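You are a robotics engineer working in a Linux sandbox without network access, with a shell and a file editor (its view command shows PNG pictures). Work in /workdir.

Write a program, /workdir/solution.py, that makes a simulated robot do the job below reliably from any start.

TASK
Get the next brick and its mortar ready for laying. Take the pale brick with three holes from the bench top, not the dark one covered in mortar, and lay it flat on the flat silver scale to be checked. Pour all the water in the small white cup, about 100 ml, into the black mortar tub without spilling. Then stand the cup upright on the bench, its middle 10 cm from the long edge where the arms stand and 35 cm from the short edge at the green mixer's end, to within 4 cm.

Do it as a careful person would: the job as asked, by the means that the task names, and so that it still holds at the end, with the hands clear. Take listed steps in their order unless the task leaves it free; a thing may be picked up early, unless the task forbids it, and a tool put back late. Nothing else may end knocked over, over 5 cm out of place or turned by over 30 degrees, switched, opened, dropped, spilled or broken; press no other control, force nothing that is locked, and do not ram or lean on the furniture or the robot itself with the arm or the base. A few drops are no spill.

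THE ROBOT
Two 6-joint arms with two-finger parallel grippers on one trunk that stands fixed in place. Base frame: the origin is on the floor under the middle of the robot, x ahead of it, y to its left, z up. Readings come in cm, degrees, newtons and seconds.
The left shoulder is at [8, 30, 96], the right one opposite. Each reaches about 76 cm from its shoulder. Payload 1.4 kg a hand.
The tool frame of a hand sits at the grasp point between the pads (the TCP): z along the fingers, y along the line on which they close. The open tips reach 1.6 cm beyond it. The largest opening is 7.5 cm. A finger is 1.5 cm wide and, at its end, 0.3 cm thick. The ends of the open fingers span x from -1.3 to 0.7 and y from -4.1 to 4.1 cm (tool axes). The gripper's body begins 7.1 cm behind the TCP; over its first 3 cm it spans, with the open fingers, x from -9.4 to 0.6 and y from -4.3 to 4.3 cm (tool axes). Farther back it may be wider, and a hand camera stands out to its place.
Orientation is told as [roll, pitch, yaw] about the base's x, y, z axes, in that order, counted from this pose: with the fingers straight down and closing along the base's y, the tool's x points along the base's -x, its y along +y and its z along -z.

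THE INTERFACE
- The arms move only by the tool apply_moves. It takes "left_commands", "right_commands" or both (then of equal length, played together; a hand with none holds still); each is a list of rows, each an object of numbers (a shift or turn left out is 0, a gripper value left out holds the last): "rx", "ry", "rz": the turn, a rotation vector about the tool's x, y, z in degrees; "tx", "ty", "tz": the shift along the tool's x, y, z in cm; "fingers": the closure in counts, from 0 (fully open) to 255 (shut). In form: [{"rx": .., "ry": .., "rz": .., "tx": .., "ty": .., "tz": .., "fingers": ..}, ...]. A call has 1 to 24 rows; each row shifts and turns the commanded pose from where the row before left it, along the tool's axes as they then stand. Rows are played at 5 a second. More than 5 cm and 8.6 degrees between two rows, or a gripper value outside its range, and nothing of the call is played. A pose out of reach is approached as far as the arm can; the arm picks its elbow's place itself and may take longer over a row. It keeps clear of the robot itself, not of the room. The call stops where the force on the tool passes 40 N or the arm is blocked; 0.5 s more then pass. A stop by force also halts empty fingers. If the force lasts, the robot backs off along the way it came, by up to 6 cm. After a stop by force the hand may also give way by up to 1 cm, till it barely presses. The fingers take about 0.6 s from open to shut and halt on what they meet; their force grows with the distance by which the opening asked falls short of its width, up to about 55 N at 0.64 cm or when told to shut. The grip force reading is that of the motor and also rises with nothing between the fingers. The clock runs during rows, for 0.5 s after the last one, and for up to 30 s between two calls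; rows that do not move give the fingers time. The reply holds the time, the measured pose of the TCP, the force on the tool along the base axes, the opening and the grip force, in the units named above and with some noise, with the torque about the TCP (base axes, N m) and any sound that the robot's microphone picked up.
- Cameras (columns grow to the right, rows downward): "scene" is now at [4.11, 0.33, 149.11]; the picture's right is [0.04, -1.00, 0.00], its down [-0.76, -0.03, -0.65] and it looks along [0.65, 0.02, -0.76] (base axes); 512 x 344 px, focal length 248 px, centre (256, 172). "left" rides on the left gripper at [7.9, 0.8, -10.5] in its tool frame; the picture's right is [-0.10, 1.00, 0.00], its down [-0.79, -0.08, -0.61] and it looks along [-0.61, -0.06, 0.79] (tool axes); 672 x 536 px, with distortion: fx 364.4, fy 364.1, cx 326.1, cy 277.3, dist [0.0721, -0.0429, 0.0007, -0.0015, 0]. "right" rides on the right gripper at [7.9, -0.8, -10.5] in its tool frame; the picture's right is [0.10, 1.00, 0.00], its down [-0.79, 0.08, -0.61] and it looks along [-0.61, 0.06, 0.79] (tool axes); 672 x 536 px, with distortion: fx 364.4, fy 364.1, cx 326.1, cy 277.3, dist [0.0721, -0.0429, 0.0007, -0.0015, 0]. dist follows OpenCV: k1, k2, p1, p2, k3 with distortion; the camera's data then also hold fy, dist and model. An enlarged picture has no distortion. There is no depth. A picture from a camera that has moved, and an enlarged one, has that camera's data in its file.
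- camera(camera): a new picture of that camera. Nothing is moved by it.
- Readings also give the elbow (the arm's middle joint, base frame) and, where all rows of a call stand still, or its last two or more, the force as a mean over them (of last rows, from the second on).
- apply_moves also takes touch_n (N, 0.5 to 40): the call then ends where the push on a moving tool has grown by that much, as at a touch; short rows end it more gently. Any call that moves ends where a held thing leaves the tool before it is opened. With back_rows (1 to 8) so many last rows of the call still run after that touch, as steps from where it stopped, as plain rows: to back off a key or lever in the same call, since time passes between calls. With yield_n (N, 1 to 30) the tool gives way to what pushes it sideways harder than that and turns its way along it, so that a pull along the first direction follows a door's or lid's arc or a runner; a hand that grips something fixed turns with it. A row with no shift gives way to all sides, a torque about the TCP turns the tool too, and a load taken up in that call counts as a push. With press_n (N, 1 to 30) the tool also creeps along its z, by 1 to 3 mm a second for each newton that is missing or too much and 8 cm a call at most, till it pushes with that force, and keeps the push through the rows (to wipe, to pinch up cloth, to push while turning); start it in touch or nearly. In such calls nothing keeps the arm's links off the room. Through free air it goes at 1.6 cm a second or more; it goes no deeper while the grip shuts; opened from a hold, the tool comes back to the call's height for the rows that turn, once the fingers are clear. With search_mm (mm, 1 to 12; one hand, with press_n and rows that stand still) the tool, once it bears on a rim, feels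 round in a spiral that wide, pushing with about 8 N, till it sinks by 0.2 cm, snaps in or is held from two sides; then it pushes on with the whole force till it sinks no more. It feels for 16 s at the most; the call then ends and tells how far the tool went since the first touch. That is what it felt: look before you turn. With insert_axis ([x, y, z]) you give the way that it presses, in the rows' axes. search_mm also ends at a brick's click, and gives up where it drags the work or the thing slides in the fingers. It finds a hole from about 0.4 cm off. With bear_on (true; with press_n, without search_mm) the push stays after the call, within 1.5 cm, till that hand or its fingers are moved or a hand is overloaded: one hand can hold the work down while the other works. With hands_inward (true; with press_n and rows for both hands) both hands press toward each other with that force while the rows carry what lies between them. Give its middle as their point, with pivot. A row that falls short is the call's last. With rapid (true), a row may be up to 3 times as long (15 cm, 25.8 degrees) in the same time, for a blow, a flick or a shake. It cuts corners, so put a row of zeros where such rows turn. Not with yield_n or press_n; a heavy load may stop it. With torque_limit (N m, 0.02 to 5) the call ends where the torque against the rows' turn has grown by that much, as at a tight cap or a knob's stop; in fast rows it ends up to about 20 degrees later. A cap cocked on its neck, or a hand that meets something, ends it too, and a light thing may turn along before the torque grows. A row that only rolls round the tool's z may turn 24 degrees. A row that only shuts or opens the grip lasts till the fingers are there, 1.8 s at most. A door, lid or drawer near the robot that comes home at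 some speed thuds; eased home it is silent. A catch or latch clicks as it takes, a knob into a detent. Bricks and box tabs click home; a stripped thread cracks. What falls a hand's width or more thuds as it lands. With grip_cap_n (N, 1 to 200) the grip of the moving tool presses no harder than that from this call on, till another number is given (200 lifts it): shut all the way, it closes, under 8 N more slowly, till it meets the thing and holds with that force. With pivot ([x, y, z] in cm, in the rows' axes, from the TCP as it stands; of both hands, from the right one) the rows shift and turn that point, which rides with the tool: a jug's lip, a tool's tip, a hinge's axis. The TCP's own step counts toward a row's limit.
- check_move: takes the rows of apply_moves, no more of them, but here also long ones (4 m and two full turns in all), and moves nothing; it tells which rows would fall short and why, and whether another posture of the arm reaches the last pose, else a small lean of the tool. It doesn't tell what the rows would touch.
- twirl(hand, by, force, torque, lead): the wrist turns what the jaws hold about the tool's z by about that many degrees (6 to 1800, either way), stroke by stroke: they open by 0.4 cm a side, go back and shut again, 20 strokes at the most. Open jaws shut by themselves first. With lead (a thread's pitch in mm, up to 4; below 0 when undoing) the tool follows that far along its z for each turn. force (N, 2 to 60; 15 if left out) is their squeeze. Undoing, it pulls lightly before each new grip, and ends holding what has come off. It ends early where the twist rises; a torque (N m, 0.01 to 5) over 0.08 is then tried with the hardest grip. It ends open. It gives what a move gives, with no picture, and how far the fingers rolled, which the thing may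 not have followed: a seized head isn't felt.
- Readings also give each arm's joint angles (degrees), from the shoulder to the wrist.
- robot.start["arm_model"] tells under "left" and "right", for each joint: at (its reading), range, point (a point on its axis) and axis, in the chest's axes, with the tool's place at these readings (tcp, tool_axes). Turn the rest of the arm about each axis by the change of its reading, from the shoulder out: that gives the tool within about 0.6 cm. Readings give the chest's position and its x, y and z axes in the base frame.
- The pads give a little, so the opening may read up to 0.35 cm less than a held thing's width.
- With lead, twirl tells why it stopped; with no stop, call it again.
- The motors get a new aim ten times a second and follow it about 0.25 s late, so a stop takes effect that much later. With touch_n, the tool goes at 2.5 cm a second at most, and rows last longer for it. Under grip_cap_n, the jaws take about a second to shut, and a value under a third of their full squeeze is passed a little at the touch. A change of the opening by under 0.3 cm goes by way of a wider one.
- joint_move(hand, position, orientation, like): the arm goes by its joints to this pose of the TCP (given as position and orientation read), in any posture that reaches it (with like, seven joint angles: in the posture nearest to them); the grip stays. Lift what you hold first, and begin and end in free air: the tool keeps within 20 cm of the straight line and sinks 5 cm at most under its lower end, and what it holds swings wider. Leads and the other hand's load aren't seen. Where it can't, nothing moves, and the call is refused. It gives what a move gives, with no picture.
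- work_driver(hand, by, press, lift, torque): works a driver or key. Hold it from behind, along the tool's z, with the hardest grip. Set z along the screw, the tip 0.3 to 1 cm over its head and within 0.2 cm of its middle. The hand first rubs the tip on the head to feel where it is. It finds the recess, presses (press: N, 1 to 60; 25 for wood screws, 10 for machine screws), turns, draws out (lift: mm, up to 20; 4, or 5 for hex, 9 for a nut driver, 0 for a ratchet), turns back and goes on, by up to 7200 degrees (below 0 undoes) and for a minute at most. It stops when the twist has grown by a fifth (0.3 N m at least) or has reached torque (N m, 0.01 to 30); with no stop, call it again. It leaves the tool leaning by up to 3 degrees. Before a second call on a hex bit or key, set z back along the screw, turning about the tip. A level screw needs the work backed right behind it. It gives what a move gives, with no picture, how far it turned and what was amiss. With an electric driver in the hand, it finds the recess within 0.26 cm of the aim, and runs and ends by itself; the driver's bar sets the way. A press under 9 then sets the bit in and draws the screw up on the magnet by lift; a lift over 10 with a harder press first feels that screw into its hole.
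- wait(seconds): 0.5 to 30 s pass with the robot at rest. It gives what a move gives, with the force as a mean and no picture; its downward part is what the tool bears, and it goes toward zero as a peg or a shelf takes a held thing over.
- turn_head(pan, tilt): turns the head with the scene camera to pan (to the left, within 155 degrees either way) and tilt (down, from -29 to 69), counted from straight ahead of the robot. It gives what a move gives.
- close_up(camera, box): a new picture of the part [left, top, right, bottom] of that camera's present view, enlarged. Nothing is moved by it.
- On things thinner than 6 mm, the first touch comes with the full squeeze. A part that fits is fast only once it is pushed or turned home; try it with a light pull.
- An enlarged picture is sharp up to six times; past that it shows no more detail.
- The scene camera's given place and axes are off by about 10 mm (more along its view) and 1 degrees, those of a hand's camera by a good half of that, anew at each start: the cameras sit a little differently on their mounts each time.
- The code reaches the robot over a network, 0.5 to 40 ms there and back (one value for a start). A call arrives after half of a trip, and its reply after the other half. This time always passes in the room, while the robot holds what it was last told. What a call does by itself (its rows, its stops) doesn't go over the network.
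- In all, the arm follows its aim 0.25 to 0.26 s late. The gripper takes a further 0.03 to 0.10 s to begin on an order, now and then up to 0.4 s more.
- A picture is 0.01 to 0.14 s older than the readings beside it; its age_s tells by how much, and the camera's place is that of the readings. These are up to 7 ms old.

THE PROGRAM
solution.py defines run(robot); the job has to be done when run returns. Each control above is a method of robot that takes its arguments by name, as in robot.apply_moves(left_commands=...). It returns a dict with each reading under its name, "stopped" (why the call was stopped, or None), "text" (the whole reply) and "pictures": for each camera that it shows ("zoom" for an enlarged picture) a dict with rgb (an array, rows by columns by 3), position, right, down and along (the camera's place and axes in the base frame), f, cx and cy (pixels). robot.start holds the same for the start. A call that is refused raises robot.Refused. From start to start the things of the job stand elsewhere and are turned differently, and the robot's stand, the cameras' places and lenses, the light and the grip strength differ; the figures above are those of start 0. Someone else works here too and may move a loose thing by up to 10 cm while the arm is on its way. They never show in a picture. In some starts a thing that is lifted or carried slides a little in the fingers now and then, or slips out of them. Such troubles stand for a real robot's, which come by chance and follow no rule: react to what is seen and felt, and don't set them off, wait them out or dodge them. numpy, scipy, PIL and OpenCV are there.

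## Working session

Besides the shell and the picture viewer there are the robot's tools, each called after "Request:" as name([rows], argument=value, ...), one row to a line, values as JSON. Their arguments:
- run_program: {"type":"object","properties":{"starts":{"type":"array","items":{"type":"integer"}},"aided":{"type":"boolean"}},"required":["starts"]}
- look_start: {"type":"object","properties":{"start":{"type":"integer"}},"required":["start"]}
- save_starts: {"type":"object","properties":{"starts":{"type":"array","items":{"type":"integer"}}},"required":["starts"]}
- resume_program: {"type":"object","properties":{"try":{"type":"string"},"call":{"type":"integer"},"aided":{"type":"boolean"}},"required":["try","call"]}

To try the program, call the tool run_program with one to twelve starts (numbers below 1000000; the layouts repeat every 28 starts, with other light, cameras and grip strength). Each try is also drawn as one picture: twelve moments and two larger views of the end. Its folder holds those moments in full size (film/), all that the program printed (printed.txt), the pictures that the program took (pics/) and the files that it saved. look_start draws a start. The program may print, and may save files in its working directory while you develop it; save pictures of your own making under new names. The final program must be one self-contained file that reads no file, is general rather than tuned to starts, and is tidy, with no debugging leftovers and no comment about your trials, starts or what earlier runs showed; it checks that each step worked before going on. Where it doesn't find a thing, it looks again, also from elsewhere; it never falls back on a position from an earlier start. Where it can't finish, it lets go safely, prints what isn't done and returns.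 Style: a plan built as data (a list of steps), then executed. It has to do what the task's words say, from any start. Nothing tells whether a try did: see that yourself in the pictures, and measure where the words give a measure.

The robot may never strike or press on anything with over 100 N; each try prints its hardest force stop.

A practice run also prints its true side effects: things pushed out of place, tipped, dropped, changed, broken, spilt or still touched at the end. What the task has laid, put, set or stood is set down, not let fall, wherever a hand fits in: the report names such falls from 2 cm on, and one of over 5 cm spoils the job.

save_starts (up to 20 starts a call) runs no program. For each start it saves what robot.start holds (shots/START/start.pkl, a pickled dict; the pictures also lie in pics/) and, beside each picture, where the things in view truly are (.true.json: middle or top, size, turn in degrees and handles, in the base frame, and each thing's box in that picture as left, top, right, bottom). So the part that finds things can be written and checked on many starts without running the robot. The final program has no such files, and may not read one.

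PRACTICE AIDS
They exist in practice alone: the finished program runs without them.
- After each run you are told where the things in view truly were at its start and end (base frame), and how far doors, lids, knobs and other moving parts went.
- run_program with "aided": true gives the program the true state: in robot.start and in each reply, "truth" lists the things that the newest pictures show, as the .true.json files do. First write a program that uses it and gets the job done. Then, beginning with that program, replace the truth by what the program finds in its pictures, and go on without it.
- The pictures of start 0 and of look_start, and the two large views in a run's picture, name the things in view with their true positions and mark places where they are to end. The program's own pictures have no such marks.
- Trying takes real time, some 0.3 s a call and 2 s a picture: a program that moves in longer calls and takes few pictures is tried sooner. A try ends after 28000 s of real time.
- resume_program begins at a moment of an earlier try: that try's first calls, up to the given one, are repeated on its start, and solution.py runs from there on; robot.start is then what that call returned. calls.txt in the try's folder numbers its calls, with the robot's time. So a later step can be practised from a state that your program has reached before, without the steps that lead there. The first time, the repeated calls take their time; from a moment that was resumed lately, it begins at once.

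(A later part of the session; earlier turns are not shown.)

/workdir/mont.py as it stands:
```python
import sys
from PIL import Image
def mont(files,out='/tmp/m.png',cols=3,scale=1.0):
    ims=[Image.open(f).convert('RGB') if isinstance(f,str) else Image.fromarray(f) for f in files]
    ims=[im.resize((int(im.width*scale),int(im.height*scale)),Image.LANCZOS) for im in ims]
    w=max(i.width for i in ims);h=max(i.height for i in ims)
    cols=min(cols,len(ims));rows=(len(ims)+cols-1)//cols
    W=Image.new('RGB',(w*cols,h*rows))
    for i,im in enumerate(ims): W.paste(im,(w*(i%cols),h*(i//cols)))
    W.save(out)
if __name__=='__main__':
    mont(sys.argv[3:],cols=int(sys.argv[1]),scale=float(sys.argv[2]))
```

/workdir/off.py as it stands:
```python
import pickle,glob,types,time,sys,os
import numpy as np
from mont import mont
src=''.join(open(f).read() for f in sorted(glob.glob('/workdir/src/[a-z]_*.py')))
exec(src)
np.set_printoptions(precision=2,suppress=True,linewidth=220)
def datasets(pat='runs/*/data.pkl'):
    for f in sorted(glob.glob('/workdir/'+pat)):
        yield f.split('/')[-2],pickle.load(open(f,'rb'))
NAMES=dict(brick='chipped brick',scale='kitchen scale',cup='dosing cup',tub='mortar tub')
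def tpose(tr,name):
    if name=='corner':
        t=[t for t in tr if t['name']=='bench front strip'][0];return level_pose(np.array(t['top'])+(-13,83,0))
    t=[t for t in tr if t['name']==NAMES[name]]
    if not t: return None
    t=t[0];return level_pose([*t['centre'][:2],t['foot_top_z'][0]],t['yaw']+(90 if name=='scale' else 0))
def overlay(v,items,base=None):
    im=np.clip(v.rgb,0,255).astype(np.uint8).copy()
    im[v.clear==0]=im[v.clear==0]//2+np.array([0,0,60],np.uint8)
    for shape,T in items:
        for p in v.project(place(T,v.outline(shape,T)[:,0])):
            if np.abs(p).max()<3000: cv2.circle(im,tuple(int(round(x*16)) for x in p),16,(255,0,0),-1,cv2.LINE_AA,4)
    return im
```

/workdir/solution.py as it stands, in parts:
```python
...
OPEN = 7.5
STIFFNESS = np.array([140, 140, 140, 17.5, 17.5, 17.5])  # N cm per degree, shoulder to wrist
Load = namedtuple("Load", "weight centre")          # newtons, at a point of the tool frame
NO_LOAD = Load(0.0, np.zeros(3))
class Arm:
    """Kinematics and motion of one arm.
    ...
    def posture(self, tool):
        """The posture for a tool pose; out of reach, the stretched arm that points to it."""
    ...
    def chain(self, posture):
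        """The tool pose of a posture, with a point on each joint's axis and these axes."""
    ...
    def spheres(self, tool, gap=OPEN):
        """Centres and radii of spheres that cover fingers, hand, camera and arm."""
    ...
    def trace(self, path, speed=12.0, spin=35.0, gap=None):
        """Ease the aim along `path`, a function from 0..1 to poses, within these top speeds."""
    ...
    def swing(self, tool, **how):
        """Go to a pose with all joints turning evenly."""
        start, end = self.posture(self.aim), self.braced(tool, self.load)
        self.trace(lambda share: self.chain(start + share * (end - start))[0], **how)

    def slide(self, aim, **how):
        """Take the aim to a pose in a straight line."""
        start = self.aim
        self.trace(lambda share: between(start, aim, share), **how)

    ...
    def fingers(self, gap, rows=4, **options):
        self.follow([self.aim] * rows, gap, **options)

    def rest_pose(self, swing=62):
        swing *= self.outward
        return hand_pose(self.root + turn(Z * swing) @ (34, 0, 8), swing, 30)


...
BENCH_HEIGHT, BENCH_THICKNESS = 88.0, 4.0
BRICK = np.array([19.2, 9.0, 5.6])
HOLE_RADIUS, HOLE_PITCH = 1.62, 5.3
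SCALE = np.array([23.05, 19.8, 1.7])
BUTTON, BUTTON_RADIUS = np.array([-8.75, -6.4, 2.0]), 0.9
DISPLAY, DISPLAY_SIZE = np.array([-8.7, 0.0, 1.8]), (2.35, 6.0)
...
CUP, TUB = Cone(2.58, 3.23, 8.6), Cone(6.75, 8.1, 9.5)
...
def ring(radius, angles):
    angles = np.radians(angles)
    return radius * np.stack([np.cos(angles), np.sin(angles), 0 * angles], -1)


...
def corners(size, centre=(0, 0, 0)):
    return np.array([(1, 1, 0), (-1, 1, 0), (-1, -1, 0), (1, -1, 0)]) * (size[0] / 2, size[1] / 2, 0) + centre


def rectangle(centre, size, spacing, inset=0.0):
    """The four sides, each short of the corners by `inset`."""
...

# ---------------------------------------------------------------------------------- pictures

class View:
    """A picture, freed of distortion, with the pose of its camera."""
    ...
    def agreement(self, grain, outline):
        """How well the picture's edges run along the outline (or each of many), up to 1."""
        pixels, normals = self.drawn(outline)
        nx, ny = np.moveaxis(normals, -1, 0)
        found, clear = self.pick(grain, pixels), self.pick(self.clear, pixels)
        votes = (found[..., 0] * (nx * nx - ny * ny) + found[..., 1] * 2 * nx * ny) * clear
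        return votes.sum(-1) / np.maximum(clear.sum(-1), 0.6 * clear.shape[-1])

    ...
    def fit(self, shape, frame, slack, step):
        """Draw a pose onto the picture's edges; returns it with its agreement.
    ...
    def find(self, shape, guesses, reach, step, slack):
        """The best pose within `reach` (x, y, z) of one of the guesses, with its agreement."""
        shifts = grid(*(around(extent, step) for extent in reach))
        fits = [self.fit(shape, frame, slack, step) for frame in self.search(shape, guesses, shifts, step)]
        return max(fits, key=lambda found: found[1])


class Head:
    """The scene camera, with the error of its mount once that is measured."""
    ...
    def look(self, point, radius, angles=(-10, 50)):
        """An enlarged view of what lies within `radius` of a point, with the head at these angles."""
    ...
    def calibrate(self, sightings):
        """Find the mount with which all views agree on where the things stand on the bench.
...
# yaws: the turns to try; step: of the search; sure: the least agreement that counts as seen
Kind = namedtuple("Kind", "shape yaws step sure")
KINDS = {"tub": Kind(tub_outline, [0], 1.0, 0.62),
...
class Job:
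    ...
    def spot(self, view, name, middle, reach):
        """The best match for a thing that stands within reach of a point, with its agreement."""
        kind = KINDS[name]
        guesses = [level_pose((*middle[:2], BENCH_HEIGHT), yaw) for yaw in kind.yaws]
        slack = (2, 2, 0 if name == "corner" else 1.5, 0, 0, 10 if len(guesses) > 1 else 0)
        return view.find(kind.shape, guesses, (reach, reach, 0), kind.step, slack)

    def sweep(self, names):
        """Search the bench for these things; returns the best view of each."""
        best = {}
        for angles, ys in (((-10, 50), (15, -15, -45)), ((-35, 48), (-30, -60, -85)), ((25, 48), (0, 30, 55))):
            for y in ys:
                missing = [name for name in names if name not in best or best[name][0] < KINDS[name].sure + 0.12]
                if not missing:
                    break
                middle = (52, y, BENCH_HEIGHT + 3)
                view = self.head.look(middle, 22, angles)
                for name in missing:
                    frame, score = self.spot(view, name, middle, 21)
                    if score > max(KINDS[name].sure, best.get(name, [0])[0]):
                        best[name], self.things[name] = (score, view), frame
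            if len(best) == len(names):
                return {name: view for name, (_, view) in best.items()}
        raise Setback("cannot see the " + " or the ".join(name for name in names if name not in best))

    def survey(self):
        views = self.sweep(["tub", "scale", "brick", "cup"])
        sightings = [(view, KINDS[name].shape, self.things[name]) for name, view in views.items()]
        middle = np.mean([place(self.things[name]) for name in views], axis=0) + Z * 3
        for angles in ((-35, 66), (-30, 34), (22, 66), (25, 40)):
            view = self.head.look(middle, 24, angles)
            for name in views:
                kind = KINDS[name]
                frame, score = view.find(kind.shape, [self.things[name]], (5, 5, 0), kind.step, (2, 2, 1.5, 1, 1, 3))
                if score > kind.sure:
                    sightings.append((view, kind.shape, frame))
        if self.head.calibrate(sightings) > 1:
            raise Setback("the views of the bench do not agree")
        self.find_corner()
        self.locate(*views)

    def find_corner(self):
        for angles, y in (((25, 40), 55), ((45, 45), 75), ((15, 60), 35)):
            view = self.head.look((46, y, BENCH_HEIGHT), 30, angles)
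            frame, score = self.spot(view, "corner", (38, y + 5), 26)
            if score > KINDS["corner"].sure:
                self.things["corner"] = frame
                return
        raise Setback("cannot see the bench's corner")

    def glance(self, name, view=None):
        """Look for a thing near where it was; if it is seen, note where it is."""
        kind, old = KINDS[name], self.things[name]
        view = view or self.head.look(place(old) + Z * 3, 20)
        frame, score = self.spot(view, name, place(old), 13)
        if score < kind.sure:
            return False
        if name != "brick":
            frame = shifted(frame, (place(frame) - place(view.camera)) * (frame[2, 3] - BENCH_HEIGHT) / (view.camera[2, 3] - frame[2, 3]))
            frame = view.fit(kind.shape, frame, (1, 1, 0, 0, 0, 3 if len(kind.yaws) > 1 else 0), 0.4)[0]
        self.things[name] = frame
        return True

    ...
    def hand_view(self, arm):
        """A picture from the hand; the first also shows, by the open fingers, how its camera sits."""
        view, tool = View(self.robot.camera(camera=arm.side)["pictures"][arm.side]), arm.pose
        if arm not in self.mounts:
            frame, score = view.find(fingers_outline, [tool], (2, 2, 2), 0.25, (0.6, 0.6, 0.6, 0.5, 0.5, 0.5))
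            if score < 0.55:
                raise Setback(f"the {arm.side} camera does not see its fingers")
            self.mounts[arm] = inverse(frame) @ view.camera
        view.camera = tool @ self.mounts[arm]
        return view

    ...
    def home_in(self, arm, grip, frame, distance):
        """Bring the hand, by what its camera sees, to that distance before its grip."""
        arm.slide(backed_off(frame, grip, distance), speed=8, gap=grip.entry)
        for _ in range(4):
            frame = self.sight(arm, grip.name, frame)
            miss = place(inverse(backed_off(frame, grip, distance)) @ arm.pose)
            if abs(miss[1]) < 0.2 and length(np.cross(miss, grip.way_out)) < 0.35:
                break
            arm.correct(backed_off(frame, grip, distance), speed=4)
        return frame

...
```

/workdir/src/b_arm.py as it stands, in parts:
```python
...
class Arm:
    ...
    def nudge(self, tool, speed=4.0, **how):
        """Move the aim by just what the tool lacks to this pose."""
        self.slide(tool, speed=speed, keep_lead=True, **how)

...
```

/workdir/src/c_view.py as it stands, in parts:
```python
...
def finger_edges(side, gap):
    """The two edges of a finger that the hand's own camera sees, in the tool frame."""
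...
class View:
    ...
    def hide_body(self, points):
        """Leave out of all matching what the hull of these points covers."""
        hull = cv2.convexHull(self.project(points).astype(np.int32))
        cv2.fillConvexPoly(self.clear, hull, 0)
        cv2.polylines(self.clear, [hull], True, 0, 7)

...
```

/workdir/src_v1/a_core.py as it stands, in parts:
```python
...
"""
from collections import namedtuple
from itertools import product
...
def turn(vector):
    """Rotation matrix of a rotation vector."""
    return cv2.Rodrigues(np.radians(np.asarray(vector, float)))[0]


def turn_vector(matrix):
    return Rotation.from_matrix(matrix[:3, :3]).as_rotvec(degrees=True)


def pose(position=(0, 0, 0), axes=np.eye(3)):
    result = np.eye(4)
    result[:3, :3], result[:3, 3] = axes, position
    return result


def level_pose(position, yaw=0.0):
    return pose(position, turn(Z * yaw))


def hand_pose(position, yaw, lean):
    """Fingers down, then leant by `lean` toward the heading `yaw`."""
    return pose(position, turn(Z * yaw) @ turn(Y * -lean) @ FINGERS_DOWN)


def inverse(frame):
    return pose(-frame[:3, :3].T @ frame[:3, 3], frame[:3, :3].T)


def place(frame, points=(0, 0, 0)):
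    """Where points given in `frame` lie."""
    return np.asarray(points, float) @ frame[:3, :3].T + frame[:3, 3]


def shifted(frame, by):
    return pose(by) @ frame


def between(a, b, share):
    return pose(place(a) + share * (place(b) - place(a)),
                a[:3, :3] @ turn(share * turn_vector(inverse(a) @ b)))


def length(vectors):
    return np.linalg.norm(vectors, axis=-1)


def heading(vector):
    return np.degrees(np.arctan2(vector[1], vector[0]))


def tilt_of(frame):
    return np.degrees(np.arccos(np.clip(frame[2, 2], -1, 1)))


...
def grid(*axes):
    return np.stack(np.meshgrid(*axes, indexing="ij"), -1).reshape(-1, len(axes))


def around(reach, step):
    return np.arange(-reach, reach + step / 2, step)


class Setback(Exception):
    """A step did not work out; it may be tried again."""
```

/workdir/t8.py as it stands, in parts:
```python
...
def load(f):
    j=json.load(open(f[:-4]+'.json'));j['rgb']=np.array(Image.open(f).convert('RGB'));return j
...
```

```bash
cd /workdir; cat > src/d_plan.py <<'E'
# ------------------------------------------------------------------- choosing grips and ways
# `things` maps "brick", "scale", "cup", "tub" and "corner" to their poses.

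CUP_PLACE = np.array([10.0, -35.0, 0.0])    # from the bench's corner
# The cup's tilt, and its lip's distance before the point aimed at and height over the tub's rim.
POUR = np.array([(0, 4.5, 11.6), (35, 3.0, 9.3), (52, 2.5, 7.0), (90, 1.5, 5.0), (112, 1.0, 5.5)])

# tool: its pose on the thing; way_out: in the tool frame; entry, width, force: of the jaws;
# weight: of the thing; lift: how high over the bench it is carried
Grip = namedtuple("Grip", "name tool way_out entry width force weight lift")
# From the side and above, across the cup's upper half.
CUP_GRIP = Grip("cup", hand_pose(Z * 5.7, 0, 60), -Z, OPEN, 6.1, 20, 0.0, 12.5)
# yaw: of the hand on the upright cup; toward: the heading to tip it to; aside: of the tub's middle
Pour = namedtuple("Pour", "yaw toward aside")


def brick_grip(quarter, side, lean):
    """One finger in the middle hole, the other in the next hole or on the long face."""
    on_web = quarter % 2 == 1
    width = HOLE_PITCH - 2 * HOLE_RADIUS if on_web else BRICK[1] / 2 - HOLE_RADIUS
    spot = ((lean - 41) / 65, side * (HOLE_RADIUS + width / 2), BRICK[2] - 0.5)
    tool = level_pose(Z * 0, 90 * quarter) @ hand_pose(spot, 0, lean)
    return Grip("brick", tool, turn(Y * min(lean, 20)) @ -Z, width + 2.2, width, 200, 15.0, 4.7)


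def load_of(grip):
    return Load(grip.weight, place(inverse(grip.tool), Z * 2.8))


def backed_off(frame, grip, distance):
    """The tool's pose that far before its grip on a thing."""
    return frame @ grip.tool @ pose(grip.way_out * distance)


def lookout(frame, grip):
    """From here the hand sees the thing, while all of it is higher than what is on the bench."""
    return frame @ hand_pose((-7.5, 0, 14), 0, 42) if grip.name == "cup" else backed_off(frame, grip, 7.5)


def aloft(frame, grip):
    """A thing over this place, level and at the height at which it is carried."""
    return level_pose((*place(frame)[:2], BENCH_HEIGHT + grip.lift), heading(frame[:, 0]))


def distance_to(points, frame, size, radius=0.0):
    """Signed distance to an upright block with rounded sides that reaches down without end."""
    local = place(inverse(frame), points)
    beyond = abs(local[..., :2]) - np.array(size[:2]) / 2
    aside = length(np.maximum(beyond, 0)) + np.minimum(beyond.max(-1), 0) - radius
    both = np.stack([aside, local[..., 2] - size[2]], -1)
    return length(np.maximum(both, 0)) + np.minimum(both.max(-1), 0)


def beside(points, frame, size):
    """Signed distance to a block as seen from above."""
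    return distance_to(points, frame, (*size[:2], 100))


def clearance(things, centres, radii, ignore=()):
    """The least gap between these spheres and what is on the bench.

    The back of the bench, with the jug, and the mixer's corner count as taken.
    """
    corner = things["corner"]
    blocks = {"brick": (things["brick"], BRICK), "scale": (things["scale"], SCALE),
              "cup": (things["cup"], (0, 0, CUP.height), CUP.rim),
              "tub": (things["tub"], (0, 0, TUB.height), TUB.rim),
              "bench": (corner @ pose((50, -100, 0)), (100, 200, 0)),
              "back": (corner @ pose((80.5, -100, 0)), (100, 200, 9)),
              "jug": (corner @ pose((79.5, -40, 0)), (100, 80, 14.5)),
              "mixer": (corner @ pose((77, -13, 0)), (100, 26, 60))}
    return min((distance_to(centres, *block) - radii).min()
               for name, block in blocks.items() if name not in ignore)


def brick_points(frame):
    """Points round the brick's lower and upper edge."""
    rim = np.vstack([corners(BRICK), *(side[:, 0] for side in rectangle(Z * 0, BRICK, 2.5))])
    return place(frame, np.vstack([rim, rim + Z * BRICK[2]]))


def cup_points(frame):
    return place(frame, np.vstack([ring(radius, around(180, 30)) + Z * height for radius, height in
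                                   np.linspace((CUP.foot, 0), (CUP.rim, CUP.height), 5)]))


def lack(have, want):
    return max(0.0, want - have)


def cheapest(options):
    """The second part of the (cost, choice) that costs least, or None."""
    return min(options, key=lambda option: option[0], default=(None, None))[1]


def brick_places(things):
    """Level places on the scale, clear of its button, with their costs, the best first."""
    scale, places = things["scale"], []
    for x, y, yaw in grid(around(2, 1), around(2, 1), np.arange(0, 180, 10)):
        spot = level_pose((x, y, SCALE[2]), yaw)
        to_button = beside(BUTTON, spot, BRICK) - BUTTON_RADIUS
        room = clearance(things, brick_points(scale @ spot), 0, ("brick", "scale", "bench", "back"))
        if to_button > 1.5 and room > -1:
            overhang = beside(brick_points(spot), pose(), SCALE).max()
            cost = (0.4 * (x * x + y * y) + lack(to_button, 2.5) + 2 * lack(room, 2.5) ** 2
                    + lack(-overhang, 0) + 0.5 * lack(beside(DISPLAY, spot, BRICK), 2))
            places.append((cost, scale @ spot))
    return sorted(places, key=lambda option: option[0])


def brick_way_cost(things, arm, grip, end):
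    """What speaks against carrying the brick there; infinite where the arm cannot do it."""
    start, end = aloft(things["brick"], grip), aloft(end, grip)
    path = [between(end, start, share) for share in np.linspace(0, 1, 7)]
    if any(arm.leeway(frame @ grip.tool, load_of(grip)) < 4 for frame in path):
        return np.inf
    rooms = [clearance(things, brick_points(frame), 0, ("brick", "scale", "bench")) for frame in path]
    return (3 * lack(min(rooms), min(2, rooms[0], rooms[-1])) ** 2
            + length(turn_vector(inverse(start) @ end)) / 60)


def best_brick_place(things, arm, grip, places, bound=np.inf):
    """The cheapest of the places that this grip can bring the brick to, as (cost, pose)."""
    best = (bound, None)
    for cost, spot in places:
        if cost >= best[0]:
            break
        spot = min((spot, spot @ level_pose(Z * 0, 180)),
                   key=lambda frame: abs(arm.posture(frame @ grip.tool)[5]))
        if min(arm.leeway(shifted(spot, Z * 2) @ grip.tool), arm.leeway(backed_off(spot, grip, 6))) > 4:
            cost += brick_way_cost(things, arm, grip, spot)
            if cost < best[0]:
                best = (cost, spot)
    return best


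def brick_grips(things, arms):
    """The grips within reach as (cost, arm, grip), the best first."""
    brick, options = things["brick"], []
    for arm, quarter, side, lean in product(arms, range(4), (1, -1), range(8, 45, 4)):
        grip = brick_grip(quarter, side, lean)
        if min(arm.leeway(brick @ grip.tool), arm.leeway(lookout(brick, grip))) < 8:
            continue
        leeway = arm.leeway(aloft(brick, grip) @ grip.tool, load_of(grip))
        room = clearance(things, *arm.spheres(brick @ grip.tool, grip.entry), ("brick",))
        if leeway > 5 and room > 0.5:
            cost = ((lean - 20) / 8) ** 2 + lack(leeway, 25) / 4 + lack(room, 2) + (quarter % 2 == 0)
            options.append((cost, arm, grip))
    return sorted(options, key=lambda option: option[0])


def plan_brick(things, arms, places):
    """The best (arm, grip, place) to bring the brick to one of these places in one go, or None."""
    bound, best = np.inf, None
    for cost, arm, grip in brick_grips(things, arms):
        more, spot = best_brick_place(things, arm, grip, places, bound - cost)
        if spot is not None:
            bound, best = cost + more, (arm, grip, spot)
    return best


def cup_side(things, arm, grip, point):
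    """The cup's pose at a point, turned to the side from which this hand best holds it, or None."""
    options = []
    for swerve in around(60, 10):
        frame = level_pose(point, heading(point - arm.root) + swerve)
        tools = [frame @ grip.tool, backed_off(frame, grip, 6.5), lookout(frame, grip),
                 aloft(frame, grip) @ grip.tool]
        leeway = min(map(arm.leeway, tools))
        if leeway > 8:
            room = min(clearance(things, *arm.spheres(tool), ("cup",)) for tool in tools)
            if room > 0.3:
                options.append((lack(leeway, 25) / 8 + lack(room, 2.5) ** 2 + abs(swerve) / 60, frame))
    return cheapest(options)


def cup_room(things, point):
    return clearance(things, cup_points(pose(point)), 0, ("cup", "bench"))


def plan_stand(things, arm, grip):
    """The cup's pose at its place, or just beside it where the hand has no room; or None."""
    points = place(things["corner"], CUP_PLACE + np.vstack([Z * 0, ring(1.8, np.arange(0, 360, 45))]))
    for point in sorted(points, key=lambda point: lack(cup_room(things, point), 2)):
        frame = cup_side(things, arm, grip, point)
        if frame is not None and cup_room(things, point) > 0.5:
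            return frame
    return None


def plan_handover(things, arm, grip, taker):
    """Where this hand can stand the cup for the taker to get a new grip on it, or None."""
    points = place(things["corner"], grid((7, 10, 13), np.arange(-90, -10, 4), [0]))
    middle = (arm.root + taker.root) / 2
    for point in sorted(points, key=lambda point: 5 * lack(cup_room(things, point), 5) + abs(point - middle)[1]):
        if cup_room(things, point) > 1.5 and cup_side(things, taker, CUP_GRIP, point) is not None:
            frame = cup_side(things, arm, grip, point)
            if frame is not None:
                return frame
    return None


def pouring_pose(tub, pour, tilt):
    """The cup at this tilt, with its lip over the tub."""
    distance, height = (np.interp(tilt, POUR[:, 0], column) for column in POUR[:, 1:].T)
    lip = level_pose(place(tub) + pour.aside, pour.toward) @ pose((-distance, 0, TUB.height + height))
    return lip @ pose(axes=turn(Y * tilt)) @ level_pose((-CUP.rim, 0, -CUP.height), pour.yaw - pour.toward)


def plan_pour(things, arm, grip):
    """The best way to pour with this hand, or None. The water leaves ahead of the fingers."""
    tub, options = things["tub"], []
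    ahead = heading(place(tub) - arm.root)
    for swerve, across, short in product(around(50, 10), (-75, -65, -55, -45, 45, 55, 65, 75), (0, 1, 2)):
        pour = Pour(ahead + swerve, ahead + swerve + across, ring(-short, ahead))
        cups = [pouring_pose(tub, pour, tilt) for tilt in POUR[:, 0]]
        leeway = min(arm.leeway(cup @ grip.tool) for cup in cups)
        if leeway < 5:
            continue
        room = min(min(clearance(things, *arm.spheres(cup @ grip.tool, grip.width), ("cup",)),
                       clearance(things, cup_points(cup), 0, ("cup", "tub"))) for cup in cups)
        if room > 1:
            options.append((lack(leeway, 15) / 5 + lack(room, 3) ** 2 + 0.3 * short**2
                            + abs(swerve) / 100 + abs(abs(across) - 55) / 40, pour))
    return cheapest(options)


E
cat > src/e_job.py <<'E'
# ------------------------------------------------------------------------ keeping track of things

# yaws: the turns to try; step: of the search; sure: the least agreement that counts as seen
Kind = namedtuple("Kind", "shape yaws step sure")
KINDS = {"tub": Kind(tub_outline, [0], 1.0, 0.62),
         "scale": Kind(scale_outline, range(0, 360, 6), 1.0, 0.62),
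         "brick": Kind(brick_outline, range(0, 180, 10), 0.7, 0.66),
         "cup": Kind(cup_outline, [0], 0.6, 0.66),
         "corner": Kind(corner_outline, range(-12, 13, 3), 1.0, 0.76)}


class Eyes:
    """Finds the things with the three cameras; `things` holds their poses as last seen."""

    def __init__(self, robot, arms):
        self.robot, self.head = robot, Head(robot, arms)
        self.things, self.mounts = {}, {}

    def spot(self, view, name, middle, reach):
        """The best match for a thing that stands within reach of a point, with its agreement."""
        kind = KINDS[name]
        guesses = [level_pose((*middle[:2], BENCH_HEIGHT), yaw) for yaw in kind.yaws]
        slack = (2, 2, 0 if name == "corner" else 1.5, 0, 0, 10 if len(guesses) > 1 else 0)
        return view.find(kind.shape, guesses, (reach, reach, 0), kind.step, slack)

    def sweep(self, names):
        """Search the bench for these things; returns the best view of each."""
        best = {}
        for angles, ys in (((-10, 50), (15, -15, -45)), ((-35, 48), (-30, -60, -85)), ((25, 48), (0, 30, 55))):
            for y in ys:
                unsure = [name for name in names if best.get(name, [0])[0] < KINDS[name].sure + 0.12]
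                if not unsure:
                    break
                middle = (52, y, BENCH_HEIGHT + 3)
                view = self.head.look(middle, 22, angles)
                for name in unsure:
                    frame, score = self.spot(view, name, middle, 21)
                    if score > max(KINDS[name].sure, best.get(name, [0])[0]):
                        best[name], self.things[name] = (score, view), frame
            if len(best) == len(names):
                return {name: best[name][1] for name in names}
        raise Setback("cannot see the " + " or the ".join(name for name in names if name not in best))

    def survey(self):
        """Find all things, and from several views of them how the scene camera sits."""
        views = self.sweep(["tub", "scale", "brick", "cup"])
        sightings = [(view, KINDS[name].shape, self.things[name]) for name, view in views.items()]
        middle = np.mean([place(self.things[name]) for name in views], axis=0) + Z * 3
        for angles in ((-35, 66), (-30, 34), (22, 66), (25, 40)):
            view = self.head.look(middle, 24, angles)
            for name in views:
                kind = KINDS[name]
                frame, score = view.find(kind.shape, [self.things[name]], (5, 5, 0), kind.step,
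                                         (2, 2, 1.5, 1, 1, 3))
                if score > kind.sure:
                    sightings.append((view, kind.shape, frame))
        if self.head.calibrate(sightings) > 1:
            raise Setback("the views of the bench do not agree")
        corner = self.find_corner()
        self.locate(*views)
        self.things["corner"] = corner

    def find_corner(self):
        for angles, y in (((25, 40), 55), ((45, 45), 75), ((15, 60), 35)):
            view = self.head.look((46, y, BENCH_HEIGHT), 30, angles)
            frame, score = self.spot(view, "corner", (38, y + 5), 26)
            if score > KINDS["corner"].sure:
                return frame
        raise Setback("cannot see the bench's corner")

    def glance(self, name):
        """Look for a thing near where it was; if it is seen, note where it is."""
        kind, old = KINDS[name], self.things[name]
        view = self.head.look(place(old) + Z * 3, 20)
        if name == "scale":
            view.hide_body(brick_points(self.things["brick"]))
        if name == "tub":
            view.hide_body(cup_points(self.things["cup"]))
        frame, score = self.spot(view, name, place(old), 13)
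        if score > kind.sure:
            self.things[name] = self.settled(view, name, frame)
        return score > kind.sure

    def settled(self, view, name, frame):
        """The pose at the height of what the thing rests on, which one picture tells poorly."""
        kind, height = KINDS[name], BENCH_HEIGHT
        if name == "brick" and self.overlaps_scale(frame):
            if beside(place(frame), self.things["scale"], SCALE) > -1.5:
                return view.fit(kind.shape, frame, (1, 1, 0.5, 8, 8, 3), 0.6)[0]
            height += SCALE[2]
        ray = place(frame) - place(view.camera)
        frame = shifted(frame, ray * (height - frame[2, 3]) / ray[2])
        return view.fit(kind.shape, frame, (1, 1, 0, 0, 0, 3 if len(kind.yaws) > 1 else 0), 0.4)[0]

    def overlaps_scale(self, brick):
        return beside(brick_points(brick), self.things["scale"], SCALE).min() < -0.5

    def locate(self, *names):
        for name in names:
            if not self.glance(name):
                self.sweep([name])
                self.glance(name)

    def hand_view(self, arm):
        """A picture from the hand; the first also shows, by the open fingers, how its camera sits."""
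        view = View(self.robot.camera(camera=arm.side)["pictures"][arm.side])
        if arm not in self.mounts:
            frame, score = view.find(fingers_outline, [arm.reading], (2, 2, 2), 0.25, [0.6] * 3 + [0.5] * 3)
            if score < 0.55:
                raise Setback(f"the {arm.side} camera does not see its fingers")
            self.mounts[arm] = inverse(frame) @ view.camera
        view.camera = arm.pose @ self.mounts[arm]
        for side in (-1, 1):
            view.hide_body(place(arm.pose, np.vstack(finger_edges(side, arm.gap))))
        return view

    def sight(self, view, name, guesses, reach, skew):
        """A thing as a hand's camera sees it near one of the guesses, or None."""
        spin = name == "brick"
        seen, score = view.find(KINDS[name].shape, guesses, [reach] * 3, reach / 4,
                                (1, 1, 1, skew, skew, skew * spin))
        if score < 0.5:
            return None
        return seen if spin else seen @ level_pose(Z * 0, heading((inverse(seen) @ guesses[0])[:, 1]) - 90)

    def meet(self, arm, name, frame):
        """See from the hand that a thing is still in its place, and by it where the hand truly is."""
        view = self.hand_view(arm)
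        skews = sorted(grid(around(8, 4), around(8, 4), around(4 * (name == "brick"), 4)), key=length)
        seen = self.sight(view, name, [frame @ pose(axes=turn(skew)) for skew in skews], 2.2, 4)
        if seen is not None and name == "brick":
            rivals = [view.fit(brick_outline, seen @ pose(X * HOLE_PITCH * holes), [1] * 6, 0.3)
                      for holes in range(-2, 3)]
            seen = max(rivals, key=lambda found: found[1])[0]
        if seen is None or length(place(seen) - place(frame)) > 3.5:
            raise Setback(f"the {name} is no longer where it was seen")
        if name == "brick" and self.overlaps_scale(frame):
            return seen
        moved = (place(seen) - place(frame)) * (1, 1, 0)
        if length(moved) > 1.5:
            frame = shifted(frame, moved)
        arm.zero = arm.posture(frame @ inverse(seen) @ arm.pose) - arm.posture(arm.reading)
        return frame

    def track(self, arm, name, frame):
        """The pose of a thing that the hand is closing in on."""
        seen = self.sight(self.hand_view(arm), name, [frame], 1.2, 0.7)
        if seen is None:
            raise Setback(f"the {name} is no longer before the hand")
        return seen


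# ------------------------------------------------------------------ taking and putting things

class Hold:
    """One hand's dealing with one thing, from reaching for it to letting it go."""

    def __init__(self, eyes, arm, grip, origin):
        self.eyes, self.arm, self.grip, self.origin = eyes, arm, grip, origin

    @property
    def firm(self):
        return abs(self.arm.gap - self.grip.width) < 0.8

    @property
    def frame(self):
        return self.arm.pose @ inverse(self.grip.tool)

    def take(self):
        arm, grip = self.arm, self.grip
        arm.swing(lookout(self.origin, grip), speed=20, gap=OPEN)
        self.origin = self.eyes.meet(arm, grip.name, self.origin)
        for distance in (6.5, 2.8) if grip.name == "cup" else (3.2,):
            self.home_in(distance)
        for distance in (1.4, 0.3, -0.2):
            arm.nudge(backed_off(self.origin, grip, distance))
        self.origin = self.eyes.track(arm, grip.name, self.origin)
        if length(place(inverse(self.origin @ grip.tool) @ arm.pose)) > 0.9:
            raise Setback(f"the fingers did not get to their place on the {grip.name}")
        arm.fingers(0, 7, grip_cap_n=grip.force)
        self.regard()
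        arm.load = load_of(self.grip)
        arm.slide(aloft(self.origin, grip) @ self.grip.tool, speed=6)
        self.regard()
        self.steady(aloft(self.origin, grip))

    def home_in(self, distance):
        """Bring the hand, by what its camera sees, to that distance before its grip."""
        arm, grip = self.arm, self.grip
        arm.slide(backed_off(self.origin, grip, distance), speed=8, gap=grip.entry)
        for _ in range(4):
            self.origin = self.eyes.track(arm, grip.name, self.origin)
            miss = place(inverse(backed_off(self.origin, grip, distance)) @ arm.pose)
            if abs(miss[1]) < 0.2 and length(np.cross(miss, grip.way_out)) < 0.35:
                break
            arm.nudge(backed_off(self.origin, grip, distance))

    def regard(self):
        """See that the thing is in the hand, and how it sits there now."""
        arm, grip = self.arm, self.grip
        if not self.firm:
            raise Setback(f"the {grip.name} is not in the hand")
        guesses = [arm.pose @ pose(axes=turn(Y * angle)) @ inverse(grip.tool)
                   for angle in sorted(around(25, 5), key=abs)]
        seen = self.eyes.sight(self.eyes.hand_view(arm), grip.name, guesses, 2, 3)
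        if seen is not None:
            self.grip = grip._replace(tool=inverse(seen) @ arm.pose)
        self.eyes.things[grip.name] = self.frame

    def steady(self, frame):
        """Make up for sag and for sliding in the fingers until the thing has this pose."""
        for tolerance in (1, 1, 1.5, 2):
            miss = inverse(frame) @ self.frame
            if max(abs(miss[2, 3]) / 0.7, length(miss[:2, 3]) / 1.0, tilt_of(miss) / 3) < tolerance:
                return
            self.arm.nudge(frame @ self.grip.tool, spin=20)
            self.regard()
        raise Setback(f"the {self.grip.name} does not follow the arm")

    def carry(self, frame, stretch=7.0):
        """Bring the thing to a pose, and look at it after each stretch of the way."""
        start = aloft(self.frame, self.grip)
        way = inverse(start) @ frame
        count = int(max(length(place(way)) / stretch, length(turn_vector(way)) / 40)) + 1
        for share in np.linspace(0, 1, count + 1)[1:]:
            self.arm.nudge(between(start, frame, share) @ self.grip.tool, speed=8, spin=20)
            self.regard()
            self.steady(between(start, frame, share))

    def put(self, spot):
        self.carry(aloft(spot, self.grip))
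        self.carry(shifted(spot, Z * 1.7), stretch=15)
        self.lower(spot[2, 3])
        self.release()

    def lower(self, height):
        """Sink until the thing rests on something, which is expected at this height."""
        stalls = 0
        for _ in range(40):
            before = self.arm.pose
            self.arm.nudge(shifted(before, Z * -0.5))
            stalls = stalls + 1 if before[2, 3] - self.arm.pose[2, 3] < 0.25 else 0
            if stalls >= (1 if self.frame[2, 3] < height + 1 else 6):
                return

    def release(self):
        """Let the arm go slack, so that nothing springs, then open and draw the hand away."""
        arm, grip = self.arm, self.grip
        arm.load = NO_LOAD
        if self.firm:
            for _ in range(2):
                arm.slide(arm.pose, speed=6)
            self.eyes.things[grip.name] = self.frame
        if arm.gap < grip.entry - 0.5:
            arm.fingers(grip.entry)
        if arm.pose[2, 3] < BENCH_HEIGHT + 11:
            arm.nudge(arm.pose @ pose(grip.way_out * 6), speed=6)
        rest(arm)


def rest(arm):
    """Draw the hand up and in, then swing it out to the side."""
    tool = arm.pose
    if length(place(tool) - place(arm.rest_pose())) > 4:
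        out = (place(tool) - arm.root) * (1, 1, 0)
        point = arm.root + out * min(1, 42 / length(out))
        point[2] = max(tool[2, 3], BENCH_HEIGHT + 14)
        lean = np.clip(180 - tilt_of(tool), 8 + 1.2 * (length(out[:2]) - 24), 42)
        arm.slide(hand_pose(point, heading(out), lean), speed=18)
        arm.swing(arm.rest_pose(), speed=22, spin=40, gap=OPEN)


# ----------------------------------------------------------------------------------- the job

class Job:
    """The steps of the work, and the checks that tell whether each is done."""

    def __init__(self, robot):
        self.arms = [Arm(robot, "left"), Arm(robot, "right")]
        self.eyes = Eyes(robot, self.arms)
        self.things = self.eyes.things
        self.troubles = (Setback, robot.Refused)
        self.hold, self.poured = None, False

    def take(self, arm, grip, frame):
        self.hold = Hold(self.eyes, arm, grip, frame)
        self.hold.take()

    def put(self, spot):
        self.hold.put(spot)
        self.hold = None

    def let_go(self):
        """Put back what is held, or else set it down where it is, and take the hands away."""
        hold, self.hold = self.hold, None
        if hold and hold.firm:
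            with suppress(*self.troubles):
                hold.put(level_pose(place(hold.origin), heading(hold.origin[:, 0])))
        if hold and hold.firm:
            with suppress(*self.troubles):
                hold.lower(BENCH_HEIGHT)
        if hold:
            with suppress(*self.troubles):
                hold.release()
        for arm in self.arms:
            with suppress(*self.troubles):
                rest(arm)

    def survey(self):
        for arm in self.arms:
            rest(arm)
        self.eyes.survey()

    def bench_is_known(self):
        return "corner" in self.things

    def lay_brick(self):
        plan = plan_brick(self.things, self.arms, brick_places(self.things))
        if plan is None:
            raise Setback("no arm can carry the brick from where it lies")
        arm, grip, _ = plan
        self.take(arm, grip, self.things["brick"])
        self.eyes.glance("tub")
        self.eyes.glance("scale")
        for _ in range(3):
            scale = self.things["scale"]
            _, spot = best_brick_place(self.things, arm, self.hold.grip, brick_places(self.things))
            if spot is None:
                break
            self.hold.carry(aloft(spot, grip))
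            self.eyes.glance("scale")
            if length(place(self.things["scale"]) - place(scale)) < 1.5:
                return self.put(spot)
        raise Setback("the brick cannot be brought over the scale as it is held")

    def brick_is_laid(self):
        self.eyes.locate("brick", "scale")
        brick, scale = self.things["brick"], self.things["scale"]
        return (beside(place(brick), scale, SCALE) < -5.5
                and beside(place(scale, BUTTON), brick, BRICK) > BUTTON_RADIUS)

    def fetch_cup(self, planner):
        """Get the cup into a hand for which the planner finds a way; returns that way."""
        for _ in range(4):
            hold = self.hold
            way = planner(self.things, hold.arm, hold.grip) if hold else None
            if way is not None:
                return way
            able = [arm for arm in self.arms if planner(self.things, arm, CUP_GRIP) is not None]
            if not able:
                break
            if hold:
                spot = plan_handover(self.things, hold.arm, hold.grip, able[0])
                if spot is None:
                    break
                self.put(spot)
            self.take_cup(able + self.arms)
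        raise Setback("no arm can bring the cup there")

    def take_cup(self, arms):
        self.eyes.locate("cup", "tub")
        for arm in arms:
            frame = cup_side(self.things, arm, CUP_GRIP, place(self.things["cup"]))
            if frame is not None:
                self.take(arm, CUP_GRIP, frame)
                self.eyes.glance("tub")
                return
        raise Setback("no hand can get at the cup")

    def pour(self):
        way = self.fetch_cup(plan_pour)
        hold, tub = self.hold, self.things["tub"]

        def tip(start, end, spin):
            hold.arm.trace(lambda share: pouring_pose(tub, way, start + share * (end - start)) @ hold.grip.tool,
                           speed=8, spin=spin)

        hold.carry(pouring_pose(tub, way, 0), stretch=10)
        tip(0, 28, 18)
        hold.regard()
        seen = self.tub_under_cup()
        if seen is None or length(place(seen) - place(tub)) > 3:
            tip(28, 0, 18)
            return
        tub = level_pose(place(seen, Z * TUB.height) - Z * TUB.height)
        hold.steady(pouring_pose(tub, way, 28))
        for start, end in ((28, 46), (46, 66), (66, 86), (86, 112)):
            tip(start, end, 8)
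            hold.regard()
        hold.arm.fingers(0, 8)
        self.poured = tilt_of(hold.frame) > 98
        tip(112, 0, 30)
        hold.regard()

    def tub_under_cup(self):
        """The tub as the hand with the cup sees it, or else as the head does; or None."""
        from_head = self.eyes.glance("tub")
        view = self.eyes.hand_view(self.hold.arm)
        view.hide_body(cup_points(self.hold.frame))
        seen = self.eyes.sight(view, "tub", [self.things["tub"]], 2.4, 1.5)
        return self.things["tub"] if seen is None and from_head else seen

    def cup_is_empty(self):
        return self.poured

    def stand_cup(self):
        self.put(self.fetch_cup(plan_stand))

    def cup_is_placed(self):
        if self.hold:
            return False
        self.eyes.locate("cup")
        return length(place(self.things["cup"]) - place(self.things["corner"], CUP_PLACE)) < 3


Step = namedtuple("Step", "title act done")
PLAN = [
    Step("find the things on the bench", Job.survey, Job.bench_is_known),
    Step("lay the pale brick flat on the scale", Job.lay_brick, Job.brick_is_laid),
    Step("pour the cup's water into the mortar tub", Job.pour, Job.cup_is_empty),
    Step("stand the cup upright at its place", Job.stand_cup, Job.cup_is_placed),
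    Step("see that the brick still lies on the scale", Job.lay_brick, Job.brick_is_laid),
]
ATTEMPTS = 6


def perform(job, step):
    """Work at a step until its check holds; tells whether it does."""
    for attempts_left in range(ATTEMPTS, -1, -1):
        try:
            if step.done(job):
                return True
            if attempts_left:
                step.act(job)
        except job.troubles as trouble:
            print(f"{step.title}: {trouble}")
            job.let_go()
    return False


def run(robot):
    job = Job(robot)
    for number, step in enumerate(PLAN):
        if not perform(job, step):
            job.let_go()
            print("Not done: " + "; ".join(left.title for left in PLAN[number:]))
            return
    print("All done.")
E
sed -i 's/^from collections import namedtuple/from collections import namedtuple\nfrom contextlib import suppress/' src/a_core.py
cat > src/dev.py <<'E'


# ---- development helpers
import pickle, json, time
np.set_printoptions(precision=2,suppress=True,linewidth=220)
_LOG=open('log.txt','w')
def log(*a): print(*a,file=_LOG,flush=True)
_print=print
def print(*a,**k):
    _print(*a,**k)
    if 'file' not in k: log('##',*a)
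def truth(r,name):
    for t in r.get('truth',[]):
        if t['name']==name: return t
def report(s,tag=''):
    P=s.reading;r=s.reply;q=s.posture(P);T,J,D=s.chain(q)
    give=np.sum((np.cross(place(T)-J,r[s.side+'_wrist_force'])+100*np.array(r[s.side+'_wrist_torque']))*D,1)/STIFFNESS
    log(tag,s.side[0],r['t'],'p',place(s.pose),'dq',(q-s.posture(s.aim)).round(1),'give',give.round(1),'F',r[s.side+'_wrist_force'],'gap',s.gap,'lee %.0f'%s.leeway(s.aim),r['stopped'] or '',[ (k,v) for k,v in r.items() if not k.startswith(('left_','right_','chest','head','left joints','right joints')) and k not in('stopped','text','t','truth','pictures')] or '')
_N=dict(brick='chipped brick',scale='kitchen scale',cup='dosing cup',tub='mortar tub')
def _tr(r,name):
    t=truth(r,_N[name]) if name in _N else None
    return '' if t is None else f"TRUE {name} {t['centre']} yaw {t['yaw']} tilt {t['tilt']} z {t['foot_top_z']}"
def _ps(T): return f"{place(T)} yaw {heading(T[:,0]):.1f} up {np.degrees(T[:2,2]).round(1)}"
def _wrap(cls,name,after,before=None):
    old=getattr(cls,name)
    def new(self,*a,**k):
        if before: before(self,*a,**k)
        try: r=old(self,*a,**k)
        except Setback as e:
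            after(self,e,*a,**k);raise
        after(self,r,*a,**k);return r
    setattr(cls,name,new)
_J={}
_wrap(Job,'__init__',lambda s,r,*a:_J.update(job=s))
def _fol(s,r,*a,**k):
    report(s,'   mv');h=_J['job'].hold if 'job' in _J else None
    if isinstance(r,Exception): log('!!',r)
    if h and h.arm is s and h.firm and 'truth' in s.reply: log('        ',_tr(s.reply,h.grip.name),'est',_ps(h.frame))
_wrap(Arm,'follow',_fol)
_wrap(View,'find',lambda s,r,shape,*a,**k:log('  find','H' if s.size[0]<600 else 'h',shape.__name__[:-8],'%.2f'%r[1],_ps(r[0])) if r[1]>.45 or len(_J['job'].things)>4 else None)
_wrap(Head,'calibrate',lambda s,r,x:log('calib',len(x),r,place(s.mount),turn_vector(s.mount)))
def _it(T): return f"{place(T)} lean {180-tilt_of(T):.1f} roll {np.degrees(T[2,1]):.1f}"
_wrap(Eyes,'track',lambda s,r,arm,*a:log('  track',_it(inverse(r)@arm.pose)) if not isinstance(r,Exception) else None)
_wrap(Eyes,'meet',lambda s,r,arm,*a:log('  zero',arm.zero,place(arm.pose)-place(arm.reading)))
def _reg(s,r):
    d=inverse(_J['g'])@s.grip.tool
    log('  SLID' if length(place(d))>.3 or length(turn_vector(d))>3 else '  held',s.grip.name,_it(s.grip.tool),'t',s.arm.reply['t'],'at',place(s.frame))
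_wrap(Hold,'regard',_reg,lambda s:_J.update(g=s.grip.tool))
_wrap(Hold,'take',lambda s,r:None,lambda s:log('== take',s.grip.name,s.arm.side,'w%.1f'%s.grip.width,_it(s.grip.tool),_ps(s.origin)))
_wrap(Hold,'put',lambda *a:None,lambda s,spot:log('== put',_ps(spot)))
_wrap(Hold,'release',lambda *a:None,lambda s:log('== release',s.firm,_ps(s.frame)))
_wrap(Job,'fetch_cup',lambda s,r,p:log('== way',p.__name__,r if not isinstance(r,np.ndarray) else _ps(r)))
E
cat > build.sh <<'E'
#!/bin/sh
cd /workdir
if [ "$1" = final ]; then cat src/[a-e]_*.py > solution.py; else cat src/[a-e]_*.py src/dev.py $1 > solution.py; fi
python3 -m py_compile solution.py
E
chmod +x build.sh; ./build.sh
cat > t5.py <<'E'
from off import *
rb=types.SimpleNamespace(start=pickle.load(open('shots/0/start.pkl','rb')));arms=[Arm(rb,s) for s in('left','right')]
import json
def world(s):
    tr=json.load(open(f'shots/{s}/pics/000_scene.true.json'))['things'];return {k:tpose(tr,k) for k in [*NAMES,'corner']}
if __name__=='__main__':
  for s in range(14):
    th=world(s);t0=time.time();p=plan_brick(th,arms,brick_places(th));out=f'{s}: '
    if p: a,g,sp=p;r=inverse(th['scale'])@sp;out+=f'{a.side[0]} w{g.width:.1f} lean {180-tilt_of(g.tool):.0f} at {place(r)[:2].round()} {heading(r[:,0]):.0f}';th['brick']=sp
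    out+=' %.1fs'%(time.time()-t0)
    for a in arms:
        pp=plan_pour(th,a,CUP_GRIP)
        out+=f" | {a.side[0]} cup {int(cup_side(th,a,CUP_GRIP,place(th['cup'])) is not None)} goal {int(plan_stand(th,a,CUP_GRIP) is not None)} pour "+('-' if pp is None else f'yaw {pp.yaw:.0f} d {pp.toward-pp.yaw:.0f} s{length(pp.aside):.0f}')
    h=plan_handover(th,arms[1],CUP_GRIP,arms[0])
    print(out,None if h is None else place(h)[:2],'%.1fs'%(time.time()-t0))
E
python3 t5.py
```

```text
0: r w2.1 lean 32 at [0. 0.] 120 0.5s | l cup 1 goal 1 pour yaw -38 d -55 s0 | r cup 1 goal 1 pour - [44.5  9. ] 1.4s
1: r w2.1 lean 28 at [0. 0.] 90 0.5s | l cup 1 goal 1 pour yaw -10 d 55 s0 | r cup 1 goal 1 pour yaw 13 d -55 s1 [39.5  1. ] 1.2s
2: r w2.1 lean 28 at [0. 0.] 90 0.3s | l cup 1 goal 1 pour - | r cup 1 goal 1 pour yaw -0 d -55 s0 [44.5  0. ] 0.8s
3: r w2.1 lean 28 at [-1.  0.] 90 0.3s | l cup 1 goal 1 pour yaw -44 d -55 s1 | r cup 1 goal 1 pour - [44.5  4. ] 0.8s
4: r w2.1 lean 36 at [0. 0.] 90 0.3s | l cup 1 goal 1 pour yaw -35 d -65 s0 | r cup 1 goal 1 pour - [44.5  1. ] 0.8s
5: r w2.1 lean 24 at [0. 0.] 90 0.3s | l cup 1 goal 1 pour yaw -41 d -55 s0 | r cup 1 goal 1 pour - [39.5  9. ] 0.9s
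6: r w2.9 lean 36 at [-1.  1.] 180 0.6s | l cup 1 goal 1 pour yaw -36 d -55 s0 | r cup 1 goal 0 pour - [44.5 13. ] 1.1s
7: r w2.1 lean 36 at [0. 0.] 90 0.3s | l cup 1 goal 1 pour yaw -50 d -55 s1 | r cup 1 goal 1 pour yaw 52 d 55 s1 [44.5 13. ] 0.9s
8: r w2.1 lean 28 at [0. 0.] -90 0.3s | l cup 1 goal 1 pour yaw -38 d -65 s1 | r cup 1 goal 0 pour yaw 20 d -65 s2 [44.5 -2. ] 0.8s
9: r w2.1 lean 32 at [0. 0.] -90 0.3s | l cup 1 goal 1 pour yaw -3 d 55 s1 | r cup 1 goal 0 pour - [44.5  3. ] 0.8s
10: r w2.9 lean 44 at [0. 0.] -100 0.5s | l cup 1 goal 1 pour yaw 7 d 55 s1 | r cup 1 goal 1 pour - [39.5  5. ] 1.0s
11: r w2.9 lean 32 at [0. 0.] -10 0.5s | l cup 1 goal 1 pour yaw -1 d 55 s0 | r cup 1 goal 0 pour - [44.5  9. ] 1.1s
12: r w2.1 lean 32 at [0. 0.] -90 0.4s | l cup 1 goal 1 pour yaw -42 d -55 s1 | r cup 1 goal 0 pour - [44.5  6. ] 0.9s
13: r w2.9 lean 28 at [-1.  1.] 0 0.3s | l cup 1 goal 1 pour yaw -22 d 65 s2 | r cup 1 goal 1 pour yaw 16 d -65 s0 [44.5  0. ] 0.8s
```

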